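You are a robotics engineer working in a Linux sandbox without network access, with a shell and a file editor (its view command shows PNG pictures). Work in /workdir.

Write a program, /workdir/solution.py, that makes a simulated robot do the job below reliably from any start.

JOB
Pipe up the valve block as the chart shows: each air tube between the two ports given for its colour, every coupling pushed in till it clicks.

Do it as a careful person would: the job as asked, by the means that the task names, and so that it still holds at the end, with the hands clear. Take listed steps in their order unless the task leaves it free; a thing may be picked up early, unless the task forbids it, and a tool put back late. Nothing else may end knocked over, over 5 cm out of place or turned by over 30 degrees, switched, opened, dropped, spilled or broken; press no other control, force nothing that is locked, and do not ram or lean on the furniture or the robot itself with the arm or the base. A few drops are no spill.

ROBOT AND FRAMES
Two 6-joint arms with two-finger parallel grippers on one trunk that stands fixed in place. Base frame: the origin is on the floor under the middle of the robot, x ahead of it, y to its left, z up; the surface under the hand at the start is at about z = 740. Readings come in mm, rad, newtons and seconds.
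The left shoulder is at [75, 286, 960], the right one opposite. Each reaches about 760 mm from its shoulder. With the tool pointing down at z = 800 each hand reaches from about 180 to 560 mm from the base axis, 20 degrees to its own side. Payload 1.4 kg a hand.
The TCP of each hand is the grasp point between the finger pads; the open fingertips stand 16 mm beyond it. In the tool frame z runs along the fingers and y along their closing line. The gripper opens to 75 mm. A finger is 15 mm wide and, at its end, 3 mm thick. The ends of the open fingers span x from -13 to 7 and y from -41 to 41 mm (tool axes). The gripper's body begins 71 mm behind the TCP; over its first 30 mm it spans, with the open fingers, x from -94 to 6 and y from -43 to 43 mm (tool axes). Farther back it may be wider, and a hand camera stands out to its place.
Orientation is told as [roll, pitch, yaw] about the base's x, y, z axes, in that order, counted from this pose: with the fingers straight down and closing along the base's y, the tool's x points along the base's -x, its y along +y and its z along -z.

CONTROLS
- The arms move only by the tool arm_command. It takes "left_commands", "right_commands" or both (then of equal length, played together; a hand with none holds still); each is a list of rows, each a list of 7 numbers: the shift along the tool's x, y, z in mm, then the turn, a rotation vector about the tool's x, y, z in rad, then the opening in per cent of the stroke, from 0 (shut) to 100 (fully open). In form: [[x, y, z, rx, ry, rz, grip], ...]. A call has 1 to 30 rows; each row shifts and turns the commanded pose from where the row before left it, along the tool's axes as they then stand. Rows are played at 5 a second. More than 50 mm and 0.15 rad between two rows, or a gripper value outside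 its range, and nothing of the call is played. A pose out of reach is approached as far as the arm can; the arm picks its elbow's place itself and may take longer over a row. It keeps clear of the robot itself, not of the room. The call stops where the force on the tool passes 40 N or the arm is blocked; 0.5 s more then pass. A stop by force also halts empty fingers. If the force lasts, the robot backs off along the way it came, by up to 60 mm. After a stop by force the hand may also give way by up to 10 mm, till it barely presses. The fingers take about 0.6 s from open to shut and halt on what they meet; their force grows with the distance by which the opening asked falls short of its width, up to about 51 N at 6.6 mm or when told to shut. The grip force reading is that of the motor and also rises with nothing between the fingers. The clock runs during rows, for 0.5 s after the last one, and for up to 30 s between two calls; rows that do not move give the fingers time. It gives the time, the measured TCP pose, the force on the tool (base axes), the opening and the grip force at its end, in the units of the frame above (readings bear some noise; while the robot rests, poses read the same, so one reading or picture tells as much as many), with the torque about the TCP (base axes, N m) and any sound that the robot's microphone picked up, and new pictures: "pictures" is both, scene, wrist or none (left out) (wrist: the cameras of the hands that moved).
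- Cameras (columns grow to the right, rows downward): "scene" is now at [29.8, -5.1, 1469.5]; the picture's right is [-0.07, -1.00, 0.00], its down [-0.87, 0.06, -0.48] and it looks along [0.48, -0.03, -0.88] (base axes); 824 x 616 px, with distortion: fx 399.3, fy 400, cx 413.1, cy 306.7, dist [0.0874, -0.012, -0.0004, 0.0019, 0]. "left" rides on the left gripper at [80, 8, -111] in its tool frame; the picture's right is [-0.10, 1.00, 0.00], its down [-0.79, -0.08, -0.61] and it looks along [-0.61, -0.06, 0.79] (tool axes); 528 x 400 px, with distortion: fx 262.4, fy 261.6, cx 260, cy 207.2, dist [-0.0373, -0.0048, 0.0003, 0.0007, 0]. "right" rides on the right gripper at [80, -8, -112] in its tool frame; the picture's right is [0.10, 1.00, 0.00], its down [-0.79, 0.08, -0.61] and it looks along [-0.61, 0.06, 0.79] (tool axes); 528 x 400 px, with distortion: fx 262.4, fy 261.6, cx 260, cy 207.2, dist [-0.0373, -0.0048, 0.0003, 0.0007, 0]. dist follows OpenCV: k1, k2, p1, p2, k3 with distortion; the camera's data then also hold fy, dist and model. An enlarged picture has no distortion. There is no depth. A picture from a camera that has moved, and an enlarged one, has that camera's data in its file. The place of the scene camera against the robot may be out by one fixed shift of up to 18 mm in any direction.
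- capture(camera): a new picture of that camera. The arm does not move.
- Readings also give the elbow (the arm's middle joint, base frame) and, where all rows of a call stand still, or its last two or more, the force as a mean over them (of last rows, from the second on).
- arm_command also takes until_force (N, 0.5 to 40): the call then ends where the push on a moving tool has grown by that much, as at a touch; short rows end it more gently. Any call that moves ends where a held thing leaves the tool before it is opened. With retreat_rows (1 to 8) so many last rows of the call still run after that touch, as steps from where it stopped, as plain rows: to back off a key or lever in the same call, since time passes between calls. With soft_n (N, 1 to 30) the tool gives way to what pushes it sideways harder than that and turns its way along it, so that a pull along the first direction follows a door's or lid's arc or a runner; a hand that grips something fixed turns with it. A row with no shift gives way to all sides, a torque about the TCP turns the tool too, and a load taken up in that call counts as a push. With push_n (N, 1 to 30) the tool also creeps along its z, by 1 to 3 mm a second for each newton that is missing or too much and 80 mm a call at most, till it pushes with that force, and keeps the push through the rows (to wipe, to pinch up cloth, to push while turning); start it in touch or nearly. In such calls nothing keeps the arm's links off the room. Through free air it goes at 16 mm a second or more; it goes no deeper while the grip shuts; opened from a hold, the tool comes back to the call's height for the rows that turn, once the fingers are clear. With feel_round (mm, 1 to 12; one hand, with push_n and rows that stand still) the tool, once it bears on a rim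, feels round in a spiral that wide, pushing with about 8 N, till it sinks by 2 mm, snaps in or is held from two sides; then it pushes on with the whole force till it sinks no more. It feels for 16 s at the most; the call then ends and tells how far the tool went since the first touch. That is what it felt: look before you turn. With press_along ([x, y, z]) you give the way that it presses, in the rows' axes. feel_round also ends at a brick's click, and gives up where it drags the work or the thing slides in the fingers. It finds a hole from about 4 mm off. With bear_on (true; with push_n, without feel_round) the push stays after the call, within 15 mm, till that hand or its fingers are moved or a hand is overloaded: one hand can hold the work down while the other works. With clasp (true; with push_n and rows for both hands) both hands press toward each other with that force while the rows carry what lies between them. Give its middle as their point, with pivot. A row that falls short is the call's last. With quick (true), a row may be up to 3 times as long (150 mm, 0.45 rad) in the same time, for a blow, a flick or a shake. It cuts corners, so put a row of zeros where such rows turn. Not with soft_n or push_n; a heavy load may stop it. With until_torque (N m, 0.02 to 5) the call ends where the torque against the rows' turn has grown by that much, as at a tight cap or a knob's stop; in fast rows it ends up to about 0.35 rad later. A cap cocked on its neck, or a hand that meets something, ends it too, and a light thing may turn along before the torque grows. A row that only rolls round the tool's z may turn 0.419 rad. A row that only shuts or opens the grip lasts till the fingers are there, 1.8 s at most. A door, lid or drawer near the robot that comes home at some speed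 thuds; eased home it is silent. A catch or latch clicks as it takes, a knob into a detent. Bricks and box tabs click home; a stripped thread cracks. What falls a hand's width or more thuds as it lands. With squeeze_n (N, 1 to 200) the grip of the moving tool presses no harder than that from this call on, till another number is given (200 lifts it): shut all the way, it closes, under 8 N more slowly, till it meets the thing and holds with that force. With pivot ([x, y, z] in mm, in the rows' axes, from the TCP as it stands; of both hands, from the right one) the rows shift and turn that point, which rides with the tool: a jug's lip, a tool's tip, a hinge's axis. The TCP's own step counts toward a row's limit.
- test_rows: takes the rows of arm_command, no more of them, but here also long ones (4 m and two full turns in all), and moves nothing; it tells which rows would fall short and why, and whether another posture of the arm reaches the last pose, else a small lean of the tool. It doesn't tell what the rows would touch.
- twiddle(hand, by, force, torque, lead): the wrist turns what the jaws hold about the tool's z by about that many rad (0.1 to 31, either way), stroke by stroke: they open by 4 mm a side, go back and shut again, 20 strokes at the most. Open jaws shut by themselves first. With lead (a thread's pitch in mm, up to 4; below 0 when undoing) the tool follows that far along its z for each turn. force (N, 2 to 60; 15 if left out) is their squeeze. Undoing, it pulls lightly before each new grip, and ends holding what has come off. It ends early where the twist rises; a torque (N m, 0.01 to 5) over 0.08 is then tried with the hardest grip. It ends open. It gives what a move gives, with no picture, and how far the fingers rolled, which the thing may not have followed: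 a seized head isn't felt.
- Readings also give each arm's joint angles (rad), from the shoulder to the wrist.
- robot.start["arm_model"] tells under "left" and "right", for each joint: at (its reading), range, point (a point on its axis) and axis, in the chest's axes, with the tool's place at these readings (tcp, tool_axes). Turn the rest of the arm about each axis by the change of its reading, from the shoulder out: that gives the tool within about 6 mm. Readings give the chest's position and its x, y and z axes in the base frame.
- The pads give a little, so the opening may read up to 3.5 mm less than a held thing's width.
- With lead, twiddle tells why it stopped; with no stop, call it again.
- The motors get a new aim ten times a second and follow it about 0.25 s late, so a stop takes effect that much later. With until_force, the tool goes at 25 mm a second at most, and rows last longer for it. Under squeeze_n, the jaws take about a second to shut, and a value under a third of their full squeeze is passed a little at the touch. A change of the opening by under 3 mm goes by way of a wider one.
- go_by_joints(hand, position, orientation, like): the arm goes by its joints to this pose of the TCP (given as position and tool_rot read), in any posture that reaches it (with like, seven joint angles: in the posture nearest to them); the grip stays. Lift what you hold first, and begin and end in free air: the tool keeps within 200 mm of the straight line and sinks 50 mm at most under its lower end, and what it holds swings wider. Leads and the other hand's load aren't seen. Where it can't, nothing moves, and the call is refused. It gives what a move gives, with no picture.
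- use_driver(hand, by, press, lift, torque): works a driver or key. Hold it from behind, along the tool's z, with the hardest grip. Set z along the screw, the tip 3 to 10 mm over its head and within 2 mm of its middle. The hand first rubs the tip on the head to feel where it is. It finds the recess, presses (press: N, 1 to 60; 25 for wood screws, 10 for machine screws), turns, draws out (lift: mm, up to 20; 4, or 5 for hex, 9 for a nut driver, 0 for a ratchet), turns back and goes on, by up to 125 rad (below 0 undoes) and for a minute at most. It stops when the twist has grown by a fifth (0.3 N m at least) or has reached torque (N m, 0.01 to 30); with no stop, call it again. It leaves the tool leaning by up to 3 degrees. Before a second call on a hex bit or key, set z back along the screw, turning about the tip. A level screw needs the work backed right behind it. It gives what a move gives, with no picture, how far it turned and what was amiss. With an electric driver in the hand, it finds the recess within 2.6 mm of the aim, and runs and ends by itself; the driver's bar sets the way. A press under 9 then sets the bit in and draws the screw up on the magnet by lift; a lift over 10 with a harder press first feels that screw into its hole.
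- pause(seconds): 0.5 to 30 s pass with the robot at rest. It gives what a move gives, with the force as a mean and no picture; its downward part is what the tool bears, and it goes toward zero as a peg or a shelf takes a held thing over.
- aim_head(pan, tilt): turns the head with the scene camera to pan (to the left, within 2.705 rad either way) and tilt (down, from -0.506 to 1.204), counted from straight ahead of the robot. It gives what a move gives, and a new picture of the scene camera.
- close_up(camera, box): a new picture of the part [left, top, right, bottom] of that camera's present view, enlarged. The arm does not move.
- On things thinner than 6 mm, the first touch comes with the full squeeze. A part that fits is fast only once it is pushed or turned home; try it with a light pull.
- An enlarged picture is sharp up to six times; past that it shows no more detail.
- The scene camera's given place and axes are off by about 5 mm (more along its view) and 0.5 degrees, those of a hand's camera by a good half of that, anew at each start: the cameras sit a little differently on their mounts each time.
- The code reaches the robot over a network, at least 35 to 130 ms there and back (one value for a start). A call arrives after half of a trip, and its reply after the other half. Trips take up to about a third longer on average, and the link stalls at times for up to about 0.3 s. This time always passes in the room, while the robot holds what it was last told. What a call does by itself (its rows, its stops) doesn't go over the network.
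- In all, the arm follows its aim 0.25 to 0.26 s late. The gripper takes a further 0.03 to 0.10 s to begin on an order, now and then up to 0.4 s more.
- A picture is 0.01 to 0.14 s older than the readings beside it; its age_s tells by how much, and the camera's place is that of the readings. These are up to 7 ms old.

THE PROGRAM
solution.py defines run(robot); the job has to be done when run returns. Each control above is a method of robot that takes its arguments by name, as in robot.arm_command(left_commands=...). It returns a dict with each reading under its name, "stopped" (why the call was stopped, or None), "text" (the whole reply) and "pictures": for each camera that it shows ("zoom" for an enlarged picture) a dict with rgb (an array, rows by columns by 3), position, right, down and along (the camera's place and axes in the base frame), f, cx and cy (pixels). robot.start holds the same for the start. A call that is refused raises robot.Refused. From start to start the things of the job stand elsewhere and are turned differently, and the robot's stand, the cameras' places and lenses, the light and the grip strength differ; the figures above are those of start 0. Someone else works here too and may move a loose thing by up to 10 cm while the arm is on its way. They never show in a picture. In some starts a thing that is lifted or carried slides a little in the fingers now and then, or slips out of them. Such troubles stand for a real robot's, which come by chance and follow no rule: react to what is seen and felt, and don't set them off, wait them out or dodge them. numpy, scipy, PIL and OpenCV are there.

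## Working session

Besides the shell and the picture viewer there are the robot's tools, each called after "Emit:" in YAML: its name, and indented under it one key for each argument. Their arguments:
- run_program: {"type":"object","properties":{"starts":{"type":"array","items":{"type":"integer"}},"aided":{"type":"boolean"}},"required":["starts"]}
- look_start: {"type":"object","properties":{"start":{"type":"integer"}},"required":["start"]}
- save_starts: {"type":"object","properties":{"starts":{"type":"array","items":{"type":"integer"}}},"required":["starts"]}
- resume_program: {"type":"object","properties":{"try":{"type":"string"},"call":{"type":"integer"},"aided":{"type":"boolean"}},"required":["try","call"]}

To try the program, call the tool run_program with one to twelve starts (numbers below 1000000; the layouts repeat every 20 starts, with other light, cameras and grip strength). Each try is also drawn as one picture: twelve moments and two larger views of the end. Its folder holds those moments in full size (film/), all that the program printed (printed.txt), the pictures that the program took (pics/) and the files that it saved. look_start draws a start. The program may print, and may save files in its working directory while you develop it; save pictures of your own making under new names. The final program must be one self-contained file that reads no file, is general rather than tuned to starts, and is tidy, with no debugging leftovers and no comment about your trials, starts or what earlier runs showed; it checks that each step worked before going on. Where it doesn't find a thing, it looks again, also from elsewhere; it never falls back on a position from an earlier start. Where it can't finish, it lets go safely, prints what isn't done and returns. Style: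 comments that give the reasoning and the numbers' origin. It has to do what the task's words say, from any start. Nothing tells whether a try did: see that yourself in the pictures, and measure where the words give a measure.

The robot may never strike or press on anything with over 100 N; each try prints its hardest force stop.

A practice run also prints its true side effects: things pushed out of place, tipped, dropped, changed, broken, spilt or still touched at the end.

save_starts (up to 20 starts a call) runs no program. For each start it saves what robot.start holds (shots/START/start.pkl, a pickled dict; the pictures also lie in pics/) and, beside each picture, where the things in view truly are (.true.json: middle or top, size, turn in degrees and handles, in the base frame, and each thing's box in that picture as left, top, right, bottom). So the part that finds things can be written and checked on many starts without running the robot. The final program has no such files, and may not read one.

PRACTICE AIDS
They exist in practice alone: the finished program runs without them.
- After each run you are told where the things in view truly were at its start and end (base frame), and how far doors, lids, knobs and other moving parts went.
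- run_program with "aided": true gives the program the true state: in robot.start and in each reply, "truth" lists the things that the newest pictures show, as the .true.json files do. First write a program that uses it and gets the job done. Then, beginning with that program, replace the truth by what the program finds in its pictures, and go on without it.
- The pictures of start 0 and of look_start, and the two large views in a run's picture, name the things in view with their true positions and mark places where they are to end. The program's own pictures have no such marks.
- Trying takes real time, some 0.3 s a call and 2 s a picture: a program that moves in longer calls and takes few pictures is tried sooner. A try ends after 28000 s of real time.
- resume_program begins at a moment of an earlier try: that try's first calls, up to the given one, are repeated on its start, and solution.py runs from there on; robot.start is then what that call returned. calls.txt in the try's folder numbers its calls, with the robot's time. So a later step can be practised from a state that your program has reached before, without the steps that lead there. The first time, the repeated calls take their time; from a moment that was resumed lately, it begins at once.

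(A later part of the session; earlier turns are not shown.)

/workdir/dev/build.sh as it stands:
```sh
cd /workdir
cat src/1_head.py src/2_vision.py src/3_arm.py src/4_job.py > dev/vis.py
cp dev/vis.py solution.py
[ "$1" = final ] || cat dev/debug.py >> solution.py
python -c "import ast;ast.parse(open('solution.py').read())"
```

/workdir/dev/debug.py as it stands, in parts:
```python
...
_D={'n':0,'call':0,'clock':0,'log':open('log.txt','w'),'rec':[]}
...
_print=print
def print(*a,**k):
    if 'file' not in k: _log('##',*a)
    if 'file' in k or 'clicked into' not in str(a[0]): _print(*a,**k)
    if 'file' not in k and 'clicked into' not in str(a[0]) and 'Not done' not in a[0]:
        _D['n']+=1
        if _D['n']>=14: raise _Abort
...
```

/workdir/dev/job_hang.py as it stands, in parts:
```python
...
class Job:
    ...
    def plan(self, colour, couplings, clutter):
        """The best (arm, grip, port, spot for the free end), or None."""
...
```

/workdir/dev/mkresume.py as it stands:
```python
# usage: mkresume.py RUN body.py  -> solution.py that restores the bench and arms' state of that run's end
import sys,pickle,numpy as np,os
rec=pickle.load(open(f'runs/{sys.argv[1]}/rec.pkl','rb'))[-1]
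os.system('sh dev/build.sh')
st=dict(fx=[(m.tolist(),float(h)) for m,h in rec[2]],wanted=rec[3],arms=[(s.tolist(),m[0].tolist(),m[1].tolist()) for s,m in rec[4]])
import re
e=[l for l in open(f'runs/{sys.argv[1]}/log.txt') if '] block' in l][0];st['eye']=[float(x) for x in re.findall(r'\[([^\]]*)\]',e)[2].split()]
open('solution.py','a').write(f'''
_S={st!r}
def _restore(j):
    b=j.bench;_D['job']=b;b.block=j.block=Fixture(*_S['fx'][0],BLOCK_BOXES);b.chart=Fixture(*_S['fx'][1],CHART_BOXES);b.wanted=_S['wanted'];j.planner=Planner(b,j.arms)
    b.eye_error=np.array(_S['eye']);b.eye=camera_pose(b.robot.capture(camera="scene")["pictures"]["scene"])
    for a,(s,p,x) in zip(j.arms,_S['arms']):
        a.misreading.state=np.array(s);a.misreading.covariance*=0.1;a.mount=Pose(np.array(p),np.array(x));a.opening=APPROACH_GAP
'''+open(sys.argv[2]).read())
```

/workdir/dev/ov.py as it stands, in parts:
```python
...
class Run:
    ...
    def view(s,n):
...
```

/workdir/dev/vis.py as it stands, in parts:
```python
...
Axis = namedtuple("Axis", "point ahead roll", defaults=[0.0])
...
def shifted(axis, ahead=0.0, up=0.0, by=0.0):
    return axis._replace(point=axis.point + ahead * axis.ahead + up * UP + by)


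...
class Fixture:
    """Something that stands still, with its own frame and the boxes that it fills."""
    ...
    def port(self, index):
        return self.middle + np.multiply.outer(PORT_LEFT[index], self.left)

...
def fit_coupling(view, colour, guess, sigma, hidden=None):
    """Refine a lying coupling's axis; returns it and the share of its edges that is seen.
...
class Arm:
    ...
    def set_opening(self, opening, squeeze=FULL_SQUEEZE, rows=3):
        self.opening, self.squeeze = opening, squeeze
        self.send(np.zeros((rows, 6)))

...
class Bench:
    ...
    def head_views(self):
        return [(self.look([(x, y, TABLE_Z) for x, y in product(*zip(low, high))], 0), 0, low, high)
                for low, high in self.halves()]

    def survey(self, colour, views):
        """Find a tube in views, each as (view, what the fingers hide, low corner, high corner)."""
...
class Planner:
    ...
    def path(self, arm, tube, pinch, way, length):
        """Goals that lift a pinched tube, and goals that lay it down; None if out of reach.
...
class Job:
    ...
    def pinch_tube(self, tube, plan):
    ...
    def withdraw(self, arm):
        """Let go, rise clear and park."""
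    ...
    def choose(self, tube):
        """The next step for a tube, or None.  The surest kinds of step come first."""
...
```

```bash
cd /workdir; cat > /tmp/body.py <<'E'
def _work(j):
    _restore(j);j.bench.plugged={1,2,3,5,6,9}
    tube=j.bench.survey('orange',j.bench.head_views());plan=j.choose(tube);a=plan.arm
    j.pinch_tube(tube,plan);out={}
    st=lambda:f"{a.gap}/{_D['last'][a.side+'_gripper_force']:.0f}"
    for k in range(7):
        for pre,sq in ((8,7),(8,4),(8,2),(3.2,3),(26,7),(26,3)):
            try:
                a.set_opening(26.0)
                if pre<20: a.set_opening(float(pre),rows=2)
                t=_D['clock'];a.set_opening(0.0,squeeze=sq,rows=7);s=st();t=_D['clock']-t;a.set_opening(0.0,squeeze=12)
                out.setdefault((pre,sq),[]).append(s+'>'+st())
            except Setback as e: out.setdefault((pre,sq),[]).append('stop '+st())
    for k,v in out.items(): _print(k,*v)
    j.withdraw(plan.arm)
    j.bench.wanted={}
Job.work=_work
E
python dev/mkresume.py 032_start8 /tmp/body.py
```

```text
(no output)
```

Emit:
resume_program:
  try: "032_start8"
  call: 390

```text
start 8: the program ran to its end; ended at 758 s after 183 calls; force stops 0; side effects: none; picture: runs/036_start8/film.png
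truly, at the start (base frame, mm): blue air tube middle [334.0, 233.0, 743.0]; blue coupling middle [311.0, 141.0, 747.0], turned -179.0 degrees; blue coupling middle [361.0, 143.0, 747.0], turned -179.0 degrees; black air tube middle [430.0, 218.0, 743.0]; black coupling middle [415.0, 125.0, 747.0], turned -174.0 degrees; black coupling middle [464.0, 131.0, 747.0], turned -174.0 degrees; yellow air tube middle [421.0, -326.0, 743.0]; yellow coupling middle [381.0, -241.0, 747.0], turned 9.0 degrees; yellow coupling middle [431.0, -233.0, 747.0], turned 9.0 degrees; green air tube middle [331.0, 309.0, 744.0]; green coupling middle [297.0, 221.0, 747.0], turned 175.0 degrees; green coupling middle [347.0, 217.0, 747.0], turned 175.0 degrees; red air tube middle [278.0, -447.0, 743.0]; red coupling middle [282.0, -353.0, 747.0], turned -17.0 degrees; red coupling middle [330.0, -368.0, 747.0], turned -17.0 degrees; orange air tube middle [637.0, -375.0, 743.0]
truly, at the end (base frame, mm): blue air tube middle [386.0, 94.0, 763.0]; blue coupling middle [473.0, 49.0, 782.0], turned -90.0 degrees; blue coupling middle [473.0, 136.0, 782.0], turned -90.0 degrees; black air tube middle [430.0, 218.0, 743.0]; black coupling middle [415.0, 125.0, 747.0], turned -174.0 degrees; black coupling middle [464.0, 131.0, 747.0], turned -174.0 degrees; yellow air tube middle [390.0, -104.0, 773.0]; yellow coupling middle [473.0, -27.0, 782.0], turned -90.0 degrees; yellow coupling middle [473.0, -182.0, 782.0], turned -90.0 degrees; green air tube middle [391.0, 18.0, 770.0]; green coupling middle [473.0, -65.0, 782.0], turned -92.0 degrees; green coupling middle [473.0, 90.0, 782.0], turned -90.0 degrees; red air tube middle [278.0, -447.0, 743.0]; red coupling middle [282.0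, -353.0, 747.0], turned -17.0 degrees; red coupling middle [330.0, -368.0, 747.0], turned -17.0 degrees; orange air tube middle [645.0, -400.0, 743.0]
(8, 7) 2.7/21>2.7/21 0.0/46>0.0/46 2.9/24>2.9/24 0.0/48>0.0/48 0.7/58>0.7/58 0.0/45>0.0/46 0.9/58>0.9/59
(8, 4) 2.7/25>2.7/25 3.5/8>3.2/11 3.4/7>3.2/10 0.0/46>0.0/47 2.1/22>2.1/22 0.0/45>0.0/45 3.0/20>3.0/20
(8, 2) 2.3/22>2.3/22 3.5/6>3.2/10 0.0/45>0.0/46 3.4/6>3.1/10 3.5/6>3.2/10 0.0/46>0.0/46 0.9/58>0.9/58
(3.2, 3) 3.4/5>0.0/42 3.5/6>0.0/41 stop 3.6/4 3.4/6>2.9/12 3.5/4>0.0/43 3.2/5>0.0/43 3.2/4>0.0/42
(26, 7) 3.2/9>3.2/8 0.4/44>0.4/44 3.4/6>3.0/14 3.4/8>3.4/8 3.2/8>3.4/8 0.4/46>0.4/46 3.2/8>3.2/8
(26, 3) 2.1/30>2.1/30 2.7/27>2.7/28 3.6/7>3.4/10 2.0/31>2.0/31 5.1/2>1.0/39 0.9/58>0.9/58 3.5/8>3.5/8
plugged 6 cpu 2
```

```bash
cd /workdir; for f in runs/03[12]*/log.txt; do grep -A2 "opening 8.0" $f | grep "opening 0.0" | awk '{printf "%s/%.0f%s",$5,$6,(NR%2?">":" ")}'; echo; done; cat > /tmp/body.py <<'E'
def _work(j):
    _restore(j);j.bench.plugged={1,2,3,5,6,9}
    tube=j.bench.survey('orange',j.bench.head_views());plan=j.choose(tube);a=plan.arm
    j.pinch_tube(tube,plan);out={}
    st=lambda:f"{a.gap}/{_D['last'][a.side+'_gripper_force']:.0f}"
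    for k in range(8):
        for pre,ps,o,sq in ((3.5,200,0,7),(3.5,200,0,12),(3.5,7,0,7),(3.5,12,0,12),(2.5,200,2.5,200),(2.0,12,2.0,12)):
            s=''
            try:
                a.set_opening(20.0)
                a.set_opening(float(pre),squeeze=ps,rows=4)
                for r in (5,2,2): a.set_opening(float(o),squeeze=sq,rows=r);s+='>'+st()
            except Setback as e: s+='stop'+st()
            out.setdefault((pre,ps,o,sq),[]).append(s)
    for k,v in out.items(): _print(k,*v)
    j.withdraw(plan.arm)
    j.bench.wanted={}
Job.work=_work
E
python dev/mkresume.py 032_start8 /tmp/body.py
```

```text
4.0/10>3.6/11 3.6/9>3.6/9 3.6/9>3.6/9 3.6/6>3.6/10 3.6/7>3.3/9 3.6/9>3.6/9 
3.6/7>3.5/10 3.6/10>3.6/10 3.5/11>3.5/11 3.1/7>3.0/10 3.2/9>3.2/9 2.9/24>2.9/23 3.6/11>3.6/11 
3.6/7>3.2/10 2.9/25>2.9/25 3.6/6>3.6/10 0.0/42>0.0/42 3.6/6>3.2/10 3.6/6>3.2/10 3.6/10>3.6/11 
3.4/11>3.4/11 3.6/6>3.6/9 3.6/11>3.6/10 3.6/11>3.6/11 3.6/8>3.6/9 3.6/9>3.6/9 
3.5/6>3.5/10 3.1/19>3.1/19 3.5/9>3.5/8 3.1/11>3.1/10 3.5/11>3.5/10 3.5/10>3.5/10 
3.6/6>3.6/9 3.6/10>3.6/10 4.2/10>4.2/9 3.3/10>3.3/9 3.0/10>3.0/10 4.2/7>3.0/15 
2.9/27>2.9/27 3.5/8>3.5/8 3.5/8>3.5/8 3.8/9>3.8/9 3.5/8>3.5/8 3.5/7>3.5/7 
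3.2/18>3.2/18 3.5/9>3.5/9 3.5/9>3.5/10 3.5/7>3.5/10 3.5/11>3.5/12 3.5/11>3.5/11 
3.2/21>3.2/21 3.2/7>3.2/10 3.5/9>3.5/9 3.5/9>3.5/8 3.0/10>3.0/10 9.5/5>4.6/9 
3.5/6>3.4/10 3.5/7>3.4/11 3.8/9>3.8/9 3.5/6>3.5/10 3.2/9>3.2/10 3.5/6>3.5/9 
3.6/7>3.6/8 3.5/9>3.5/8 3.2/10>3.2/10 3.4/8>3.4/8 
3.6/7>3.6/11 3.4/20>3.4/20 3.6/8>3.6/8 3.4/7>3.4/11 3.4/8>3.4/8 3.6/8>3.6/8 
3.6/9>3.6/9 3.6/8>3.6/9 3.2/10>3.2/10 3.6/6>3.2/9 3.6/6>3.6/10 3.2/11>3.2/10 
3.5/6>3.5/12 3.5/9>3.5/10 3.6/7>3.6/12 9.5/5>4.4/8 0.0/46>0.0/46 0.0/46>0.0/46 0.0/57>0.0/57 0.5/58>0.5/59 2.3/25>2.3/25 3.6/8>3.6/8 3.6/10>3.6/10 
```

Emit:
resume_program:
  try: "032_start8"
  call: 390

```text
start 8: the program ran to its end; ended at 839 s after 264 calls; force stops 0; side effects: none; picture: runs/037_start8/film.png
truly, at the start (base frame, mm): blue air tube middle [334.0, 233.0, 743.0]; blue coupling middle [311.0, 141.0, 747.0], turned -179.0 degrees; blue coupling middle [361.0, 143.0, 747.0], turned -179.0 degrees; black air tube middle [430.0, 218.0, 743.0]; black coupling middle [415.0, 125.0, 747.0], turned -174.0 degrees; black coupling middle [464.0, 131.0, 747.0], turned -174.0 degrees; yellow air tube middle [421.0, -326.0, 743.0]; yellow coupling middle [381.0, -241.0, 747.0], turned 9.0 degrees; yellow coupling middle [431.0, -233.0, 747.0], turned 9.0 degrees; green air tube middle [331.0, 309.0, 744.0]; green coupling middle [297.0, 221.0, 747.0], turned 175.0 degrees; green coupling middle [347.0, 217.0, 747.0], turned 175.0 degrees; red air tube middle [278.0, -447.0, 743.0]; red coupling middle [282.0, -353.0, 747.0], turned -17.0 degrees; red coupling middle [330.0, -368.0, 747.0], turned -17.0 degrees; orange air tube middle [637.0, -375.0, 743.0]
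truly, at the end (base frame, mm): blue air tube middle [386.0, 94.0, 763.0]; blue coupling middle [473.0, 49.0, 782.0], turned -90.0 degrees; blue coupling middle [473.0, 136.0, 782.0], turned -90.0 degrees; black air tube middle [430.0, 218.0, 743.0]; black coupling middle [415.0, 125.0, 747.0], turned -174.0 degrees; black coupling middle [464.0, 131.0, 747.0], turned -174.0 degrees; yellow air tube middle [390.0, -104.0, 773.0]; yellow coupling middle [473.0, -27.0, 782.0], turned -90.0 degrees; yellow coupling middle [473.0, -182.0, 782.0], turned -90.0 degrees; green air tube middle [391.0, 18.0, 770.0]; green coupling middle [473.0, -65.0, 782.0], turned -92.0 degrees; green coupling middle [473.0, 90.0, 782.0], turned -90.0 degrees; red air tube middle [278.0, -447.0, 743.0]; red coupling middle [282.0, -353.0, 747.0], turned -17.0 degrees; red coupling middle [330.0, -368.0, 747.0], turned -17.0 degrees; orange air tube middle [646.0, -395.0, 743.0]
(3.5, 200, 0, 7) >3.6/5>3.6/5>3.6/4 >0.0/39>0.0/39>0.0/39 >3.5/5>3.5/5>3.4/5 >3.5/5>3.5/6>3.5/6 >3.2/9>3.2/8>3.2/8 >3.5/8>3.5/8>3.5/8 >3.1/8>3.1/8>3.1/9 >3.5/4>3.5/5>3.5/4
(3.5, 200, 0, 12) >0.8/55>0.8/55>0.8/55 >3.2/9>3.2/7>3.2/8 >3.1/9>3.0/8>3.0/8 >3.1/13>3.1/14>3.1/13 >3.1/13>3.1/13>3.1/13 >3.2/14>3.2/14>3.2/13 >0.7/56>0.7/56>0.7/56 >0.8/56>0.8/56>0.8/56
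(3.5, 7, 0, 7) >0.0/40>0.0/41>0.0/41 >0.3/51>0.3/50>0.3/50 >3.5/7>3.5/8>3.5/8 >0.0/39>0.0/40>0.0/40 >0.0/42>0.0/42>0.0/41 >3.5/7>3.5/7>3.5/7 >3.2/8>3.2/8>3.2/8 >3.2/8>3.2/8>3.2/9
(3.5, 12, 0, 12) >2.9/14>2.9/14>2.9/14 >3.1/13>3.1/14>3.1/13 >3.1/13>3.1/12>3.1/13 >3.2/13>3.2/13>3.2/13 >3.2/13>3.2/12>3.2/12 >3.2/13>3.2/14>3.2/14 >0.9/58>0.9/58>0.9/58 >0.4/54>0.4/54>0.4/54
(2.5, 200, 2.5, 200) stop3.6/4 >3.5/8>3.5/8>3.5/8 >3.2/6>3.2/6>3.2/6 >3.4/5>3.4/6>3.4/6 >3.4/7>3.4/6>3.4/6 >3.4/6>3.4/5>3.4/6 >3.2/8>3.2/8>3.2/8 stop3.2/6
(2.0, 12, 2.0, 12) >3.1/9>3.1/10>3.1/10 >2.3/24>2.3/24>2.3/25 >3.2/8>3.2/7>3.2/8 >3.2/7>3.2/6>3.2/6 >2.6/28>2.6/28>2.6/28 >2.6/27>2.6/27>2.6/26 >2.3/32>2.3/32>2.3/32 >3.0/9>3.0/10>3.0/10
plugged 6 cpu 3
```

```bash
cd /workdir; for f in runs/0[012]*/log.txt; do n=$(grep -cE "opening [123]\.[0-9] " $f); [ $n -gt 0 ] && { echo "$f $n drops: $(grep -c '## .*left the tool' $f) $(grep -c 'tube is not in' $f)"; grep -E "opening [123]\.[0-9] " $f | awk '{printf "%s:%s/%.0f ",$4,$5,$6}' | cut -c1-200; echo; }; done; f=$(grep -lE "opening [23]\.[0-9] " runs/02*/log.txt | tail -1); grep -E -A2 "opening [23]\.[0-9] " $f | cut -c1-150 | head -24; grep -n "set_opening" $(dirname $f)/solution.py
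```

```text
runs/024_start1/log.txt 70 drops: 0 80
1.2:1.9/0 1.2:1.8/0 1.2:1.9/0 1.2:1.8/0 1.2:1.9/0 1.2:1.9/0 1.2:1.8/0 1.2:1.6/0 1.2:1.3/0 1.2:2.2/0 1.2:1.3/0 1.2:1.5/0 1.2:1.9/0 1.2:1.9/0 1.2:1.9/0 1.2:2.1/0 1.2:1.6/0 1.2:2.1/0 1.2:0.9/0 1.2:0.0/0 

runs/024_start10/log.txt 46 drops: 0 49
1.2:1.6/0 1.2:2.0/0 1.2:2.5/0 1.2:1.9/0 1.2:1.6/0 1.2:1.8/0 1.2:2.0/0 1.2:2.0/0 1.2:1.9/0 1.2:1.9/0 1.2:1.8/0 1.2:2.3/0 1.2:1.6/0 1.2:1.4/0 1.2:1.1/0 1.2:1.5/0 1.2:1.4/0 1.2:1.5/0 1.2:0.9/0 1.2:0.0/0 

runs/024_start3/log.txt 24 drops: 0 24
1.2:1.8/0 1.2:1.8/0 1.2:2.2/0 1.2:0.0/0 1.2:1.8/0 1.2:2.5/0 1.2:2.2/0 1.2:2.2/0 1.2:1.1/0 1.2:1.8/0 1.2:1.1/0 1.2:0.0/0 1.2:0.0/0 1.2:1.4/0 1.2:2.2/0 1.2:2.2/0 1.2:2.2/0 1.2:1.4/0 1.2:1.8/0 1.2:0.7/0 

runs/027_start1/log.txt 5 drops: 5 2
1.8:3.3/0 1.8:2.1/0 1.8:1.9/0 1.8:3.1/0 1.8:3.0/0 
dirname: missing operand
Try 'dirname --help' for more information.
grep: /solution.py: No such file or directory
```

```bash
cd /workdir; grep -E -A3 "opening 1\.8 " runs/027_start1/log.txt | cut -c1-130 | head -24; grep -n "set_opening" runs/027_start1/solution.py; ls runs | sed -n '/02[4-8]/p' | tr '\n' ' '; head -c 700 runs/02[568]*/printed.txt
```

```text
[65 69s]   opening 1.8 3.3 [365.2 322.2 740.3] h14.9 p-0.1 r1
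[69 82s]   opening 26.0 26.2 [268.4 118.8 766.3] h65.0 p0.4 r0
[73 87s] survey green ['[378.2  27.4 747. ] h-28.9 p-0.1 r0 L[-106.2   34.3]', '[408.7  91.8 747. ] h-24.4 p-0.2 r0 L[-75.6  98.7]
[73 87s] plan ('Plugging', 'left', '[378.2  27.4 747. ] h-28.9 p-0.1 r0', '4') 0.2s
--
[183 208s]   opening 1.8 2.1 [ 465.7 -497.2  741.5] h-0.5 p0.5 r-0
[183 208s] ## yellow: the tube is not in the fingers
[184 209s]   opening 26.0 25.9 [ 467.3 -503.9  742.1] h-0.4 p0.8 r-2
[188 214s] survey yellow ['[ 430.3 -363.8  747. ] h92.7 p-0.0 r0 L[ -54.3 -356.9]', '[ 482.8 -366.3  747. ] h98.9 p0.0 r0 L[  -1.8
--
[249 303s]   opening 1.8 1.9 [437.3 439.  741.9] h7.8 p0.4 r0
[249 303s] ## blue: the tube is not in the fingers
[250 304s]   opening 26.0 25.9 [440.1 440.6 742. ] h7.8 p1.1 r1
[254 308s] survey blue ['[434.5 293.3 747. ] h-80.2 p-0.4 r0 L[-49.7 300.2]', '[484.4 304.7 747. ] h-86.9 p-0.2 r0 L[  0.3 311.5]'
--
[266 321s]   opening 1.8 3.1 [436.8 445.4 742. ] h14.0 p0.6 r0
[270 335s]   opening 26.0 26.2 [272.  258.1 765.5] h65.5 p0.2 r0
[274 340s] survey blue ['[385.1 167.2 747. ] h-28.3 p-0.1 r0 L[-99.1 174.1]', '[412.8 232.6 747. ] h-24.3 p-0.1 r0 L[-71.4 239.5]'
[274 340s] plan ('Plugging', 'left', '[385.1 167.2 747. ] h-28.3 p-0.1 r0', '1') 0.4s
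--
[374 451s]   opening 1.8 3.0 [ 628.9 -450.5  745.4] h-14.3 p42.4 r-0
[379 468s]   opening 26.0 26.1 [ 259.2 -221.3  768.9] h-64.9 p-0.4 r-0
[383 472s] survey orange ['[ 372. -137.  747.] h43.7 p-0.2 r0 L[-112.5 -130.1]', '[ 348.5 -107.   747. ] h40.6 p-0.2 r0 L[-136.  -
[383 472s] plan ('Plugging', 'right', '[ 348.5 -107.   747. ] h40.6 p-0.2 r0', '6') 0.2s
903:    def set_opening(self, opening):
1390:        arm.set_opening(PINCH_OPENING)
1400:        arm.set_opening(APPROACH_GAP)
1428:        arm.set_opening(0.0)
1523:                arm.set_opening(APPROACH_GAP)
1542:                    arm.set_opening(APPROACH_GAP)
1680:_wrap(Arm,'set_opening',lambda r,b,a,o:_log('  opening',o,a.gap,_ax(a.place)))
024_start1 024_start10 024_start3 025_start1 026_start1 027_start1 028_start1 ==> runs/025_start1/printed.txt <==
6 6.5 2.9 755.1 | 4 4.5 0.1 755.2 | 3 3.6 9.3 755.1 | 2.5 3.6 8.4 755.1 | 2 3.4 9.5 756.7 | 1.5 1.9 59.7 756.6 | 1 1.9 60.0 756.6 | 0.5 1.9 60.3 756.6 | 0.1 1.9 60.5 756.6 | 0 1.9 59.6 756.6 | 1.9

==> runs/026_start1/printed.txt <==
6 5.2 1.1 749.6 | 4 3.9 1.3 749.4 | 3 3.6 4.7 749.9 | 2.5 3.4 5.0 750.2 | 2 3.6 5.3 750.5 | 1.5 3.1 13.8 750.6 | 1 1.3 59.9 750.6 | 0.5 1.2 60.1 750.6 | 0.1 1.1 59.7 750.6 | 0 1.1 60.1 750.6 | 1.1

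==> runs/028_start1/printed.txt <==
green 0 0 STOP 3.6/9.1 hand): the held thing left the
green 0 1  3.0/17.7 up 3.1/17.9 @67
green 0 2  4.3/4.1 up 3.4/7.3 @87
yellow 0 0 STOP 3.4/10.0 up 3.1/15.6 @108
yellow 42 1  2.9/18.7 up 2.9/18.6 @127
yellow 42 2  2.4/28.5 up 2.4/29.1 @146
blue 0 0 STOP 3.4/7.7 hand): the held thing left the
blue 0 1  2.9/19.0 up 2.9/20.0 @189
blue 0 2  3.4/9.2 up 3.4/9.6 @209
red 0 0  2.2/44.3 up 2.2/44.1 @229
red 0 1  3.1/25.1 up 3.1/24.0 @249
red 0 2  3.9/5.1 up 3.6/6.9 @271
black 28 0  4.0/0.5 hand): the held thing left the
black 28 1  1.6/30.8 up 1.6/30.2 @309
black 28 2  3.4/7.8 up 3.4/8.2 @328
orange 42 0 STOP 3.1/7.1 t hand): the held thing left t
orange 42 1  1.1/34.9 up 1.1/34.1 @366
orange 42 
```

```bash
cd /workdir; cat > dev/depth.py <<'E'
from ov import *
from vis import *
np.set_printoptions(precision=1,linewidth=220)
for d in sorted(glob.glob('/workdir/runs/'+sys.argv[1])):
    R=Run(os.path.basename(d));n=max(r[1] for r in R.rec if r[0]=='view');v=R.view(n);B=Fixture(*R.rec[-1][2][0],())
    out=np.zeros(12);q=np.zeros(12)
    for c,ps in R.rec[-1][3].items():
        for p in ps:
            g=shifted(Axis(B.port(p),B.inward),-21)
            a,q[p]=fit_coupling(v,c,g,(3,1,0.1,0.01,0.03))
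            a,q[p]=fit_coupling(v,c,a,(3,1,0.1,0.01,0.03))
            out[p]=(a.point-g.point)@B.inward
    print(os.path.basename(d),round(np.median(out),1),out-np.median(out),q.min().round(2))
E
cd dev; python depth.py '03[12]*'
```

```text
031_start0 0.2 [-0.5  0.1 -0.3  0.1 -0.8  0.4  0.   0.   0.3 -0.9 -0.4 -0. ] 0.72
031_start2 -0.2 [ 0.4  0.6  0.4  0.7 -0.4  0.5 -0.6 -0.2 -0.3 -0.3 -0.5  0.2] 0.76
031_start3 0.0 [-0.3  0.4  0.1  0.6 -0.2 -0.2 -0.2  0.2 -0.4 -0.1  0.3  0.2] 0.64
031_start5 0.3 [-0.1  0.2 -1.   0.9 -0.2 -0.3 -0.1  0.2  0.1  0.1  0.1 -0.1] 0.76
031_start7 -0.2 [-0.2  0.6  0.3  0.5 -0.5  0.5  0.   0.3 -0.  -0.  -0.4 -1.4] 0.78
031_start9 0.3 [-0.3  0.3  0.1  0.2 -1.1  0.2 -0.6 -0.1  0.2 -0.3  0.2 -1.3] 0.74
032_start11 0.2 [-1.1  0.  -0.3  0.1 -1.2  0.1 -0.3 -0.4  0.   0.2 -0.   0. ] 0.71
032_start12 0.2 [-1.  -0.  -0.8 -0.1 -1.   0.3 -0.2  0.   0.2  0.2  0.3  0.2] 0.71
032_start13 0.3 [-1.   0.8 -0.5  0.2 -0.4  0.1  0.  -0.3  0.1  0.1 -0.  -0.1] 0.69
032_start14 0.1 [-1.1  0.2 -0.5  0.2 -0.9 -0.2 -0.3 -0.   0.1  0.   0.   0.2] 0.76
032_start15 0.3 [-0.2  0.  -0.  -0.1 -0.9  0.1 -0.3 -0.2  0.   0.1  0.1  0.1] 0.8
032_start4 0.1 [-0.4  0.5 -0.1  0.4 -0.7  0.2  0.2 -0.3 -0.   0.   0.1 -0. ] 0.74
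032_start6 0.5 [-0.5  0.   0.   0.2 -0.7  0.1 -0.1  0.  -0.  -0.   0.1 -0.2] 0.78
032_start8 0.3 [-0.3 -0.   0.   0.1 -0.4  0.1 -0.2 -0.3  0.   0.   0.  -1.8] 0.82
```

```bash
cd /workdir; ls; wc -l src/*; cat src/1_head.py
```

```text
dev
pics
runs
shots
solution.py
src
start0
  164 src/1_head.py
  498 src/2_vision.py
  381 src/3_arm.py
  699 src/4_job.py
 1742 total
"""Pipe up the valve block as its chart shows.

The head camera finds the ports, reads the chart and finds the tubes.  A tube that
lies beside the block points the wrong way for the wrists, so it is first lifted by
its bend and laid in front of its ports.  Then a hand takes each coupling, leaning
back so that its camera looks along it, and steers the pin into the port by what
that camera sees of both.  A coupling counts as plugged once it has clicked and
stands a light pull.  Every step is planned from a fresh look, so a step that fails
is simply followed by whatever the tube needs next.

Lengths are in mm, angles in rad, forces in N.  The sizes of the parts were
measured in close-ups.  "World" is the base frame as the head camera sees it.
"""
from collections import Counter, namedtuple
from itertools import combinations, product

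import cv2
import numpy as np
from scipy.optimize import least_squares
from scipy.sparse.csgraph import dijkstra
from scipy.spatial import cKDTree
from scipy.spatial.transform import Rotation

DEG = np.pi / 180
UP = np.array([0.0, 0.0, 1.0])
TABLE_Z = 740.0

# The block: twelve ports in a level row on its upright front, each in a brass hexagon.
PORT_NAMES = "ABC123456DEF"
PORT_LEFT = np.array([220, 182, 136, 95, 57, 19, -19, -57, -95, -136, -182, -220.0])
PORT_Z = TABLE_Z + 41
HEXAGON_FLATS = (5.0, 6.9)  # from the port's middle to the brass ring's inner and outer flats
# Boxes (low corner, high corner) from the middle of the row, as (into the block, left, up):
# the bodies, and the valves and knobs that stand on them.
BLOCK_BOXES = (((0, -241, -41), (50, 241, 34)), ((20, -232, 34), (48, 232, 58)),
               ((22, -150, 58), (48, 150, 80)))
# The block stands in the middle of a bench 1200 wide.  At the bench's right end is a wall
# with a sill, and the robot's own base plate reaches up to its front.
BENCH_X, BENCH_HALF_WIDTH = (250.0, 800.0), 600.0
WALL_BOX = ((-600, -900, -41), (500, -555, 900))
ROBOT_BOX = ((-200, -450, 0), (160, 450, 870))  # from the base's origin
# The chart draws the row at a smaller scale.  It is 420 by 300 and leans back by 30
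# degrees; its boxes count from the middle of its row of dots.
CHART_SCALE = 0.82
CHART_BOXES = (((-112, -217, -184), (60, 217, -130)), ((-80, -217, -130), (60, 217, -40)),
               ((-28, -217, -40), (60, 217, 85)))

# A coupling is round about its axis.  It is placed by the point of the axis where the
# fingers take it, and shaped by (distance ahead of that point, radius).
PIN_TIP = 30.0
SLEEVE = ((21.0, 6.0), (20.0, 6.95), (13.0, 6.95))  # steel
BODY = ((13.0, 6.95), (9.5, 7.2), (-4.0, 7.2), (-6.5, 6.95), (-14.0, 3.05))  # coloured
PLUG_LENGTH = 37.0  # what stands out of a port
TUBE_LENGTH = 290.0
TUBE_RADIUS = 2.0
LYING_Z = TABLE_Z + 7
# Hues in degrees, once the picture is balanced so that the table is grey.
HUES = {"red": 2, "orange": 22, "yellow": 48, "green": 137, "blue": 220, "black": None}

# A coupling's or a port's place and direction.  As a goal for a hand it also tells how far
# the hand is rolled about that direction, which is how it gains reach.
Axis = namedtuple("Axis", "point ahead roll", defaults=[0.0])
Pose = namedtuple("Pose", "position axes")


class Setback(Exception):
    """A step did not work out; the hand has to let go and the robot to look afresh."""


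# ---------------------------------------------------------------- geometry

def unit(v):
    return v / np.linalg.norm(v, axis=-1, keepdims=True)


def turn(rotvec):
    return cv2.Rodrigues(np.asarray(rotvec, float))[0]


def rotvec(matrix):
    return Rotation.from_matrix(matrix).as_rotvec()


def level(heading):
    return np.array([np.cos(heading), np.sin(heading), 0.0])


def heading_of(direction):
    return np.arctan2(direction[1], direction[0])


def angle_between(start, end):
    """The turn about the vertical, to the left, that takes one direction to another."""
    return (heading_of(end) - heading_of(start) + np.pi) % (2 * np.pi) - np.pi


def frame_along(ahead, up=UP):
    """Columns: ahead, left, up."""
    left = unit(np.cross(up, ahead))
    return np.column_stack([ahead, left, np.cross(ahead, left)])


def frame_of(axis):
    return frame_along(axis.ahead) @ turn([axis.roll, 0, 0])


def axis_of(point, frame):
    _, left, up = frame[:, 1] @ frame_along(frame[:, 0])
    return Axis(point, frame[:, 0], np.arctan2(up, left))


def shifted(axis, ahead=0.0, up=0.0, by=0.0):
    return axis._replace(point=axis.point + ahead * axis.ahead + up * UP + by)


def to_world(pose, points):
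    return pose.position + np.asarray(points, float) @ pose.axes.T


def to_local(pose, points):
    return (points - pose.position) @ pose.axes


def spread(direction, along, across):
    """Covariance with one standard deviation along a direction and another across it."""
    outer = np.outer(direction, direction)
    return along ** 2 * outer + across ** 2 * (np.eye(3) - outer)


def rings(profile, count=36):
    """Points on a round shape, in its own (ahead, left, up) frame."""
    angles = np.arange(count) * 2 * np.pi / count
    return np.array([(ahead, radius * np.sin(a), radius * np.cos(a))
                     for ahead, radius in profile for a in angles])


class Fixture:
    """Something that stands still, with its own frame and the boxes that it fills."""

    def __init__(self, middle, heading, boxes):
        self.middle = np.array(middle, float)
        self.frame = frame_along(level(heading))
        self.inward, self.left = self.frame[:, 0], self.frame[:, 1]
        self.boxes = [np.array(box, float) for box in boxes]

    def world(self, local):
        return self.middle + np.asarray(local, float) @ self.frame.T

    def local(self, world):
        return (world - self.middle) @ self.frame

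    def port(self, index):
        return self.middle + np.multiply.outer(PORT_LEFT[index], self.left)

    def corners(self):
        return [self.world([(x, y, z) for x in box[:, 0] for y in box[:, 1] for z in box[:, 2]])
                for box in self.boxes]

    def clearance(self, points):
        local = self.local(points)
        return min((np.linalg.norm(local - np.clip(local, *box), axis=1).min()
                    for box in self.boxes), default=np.inf)
```

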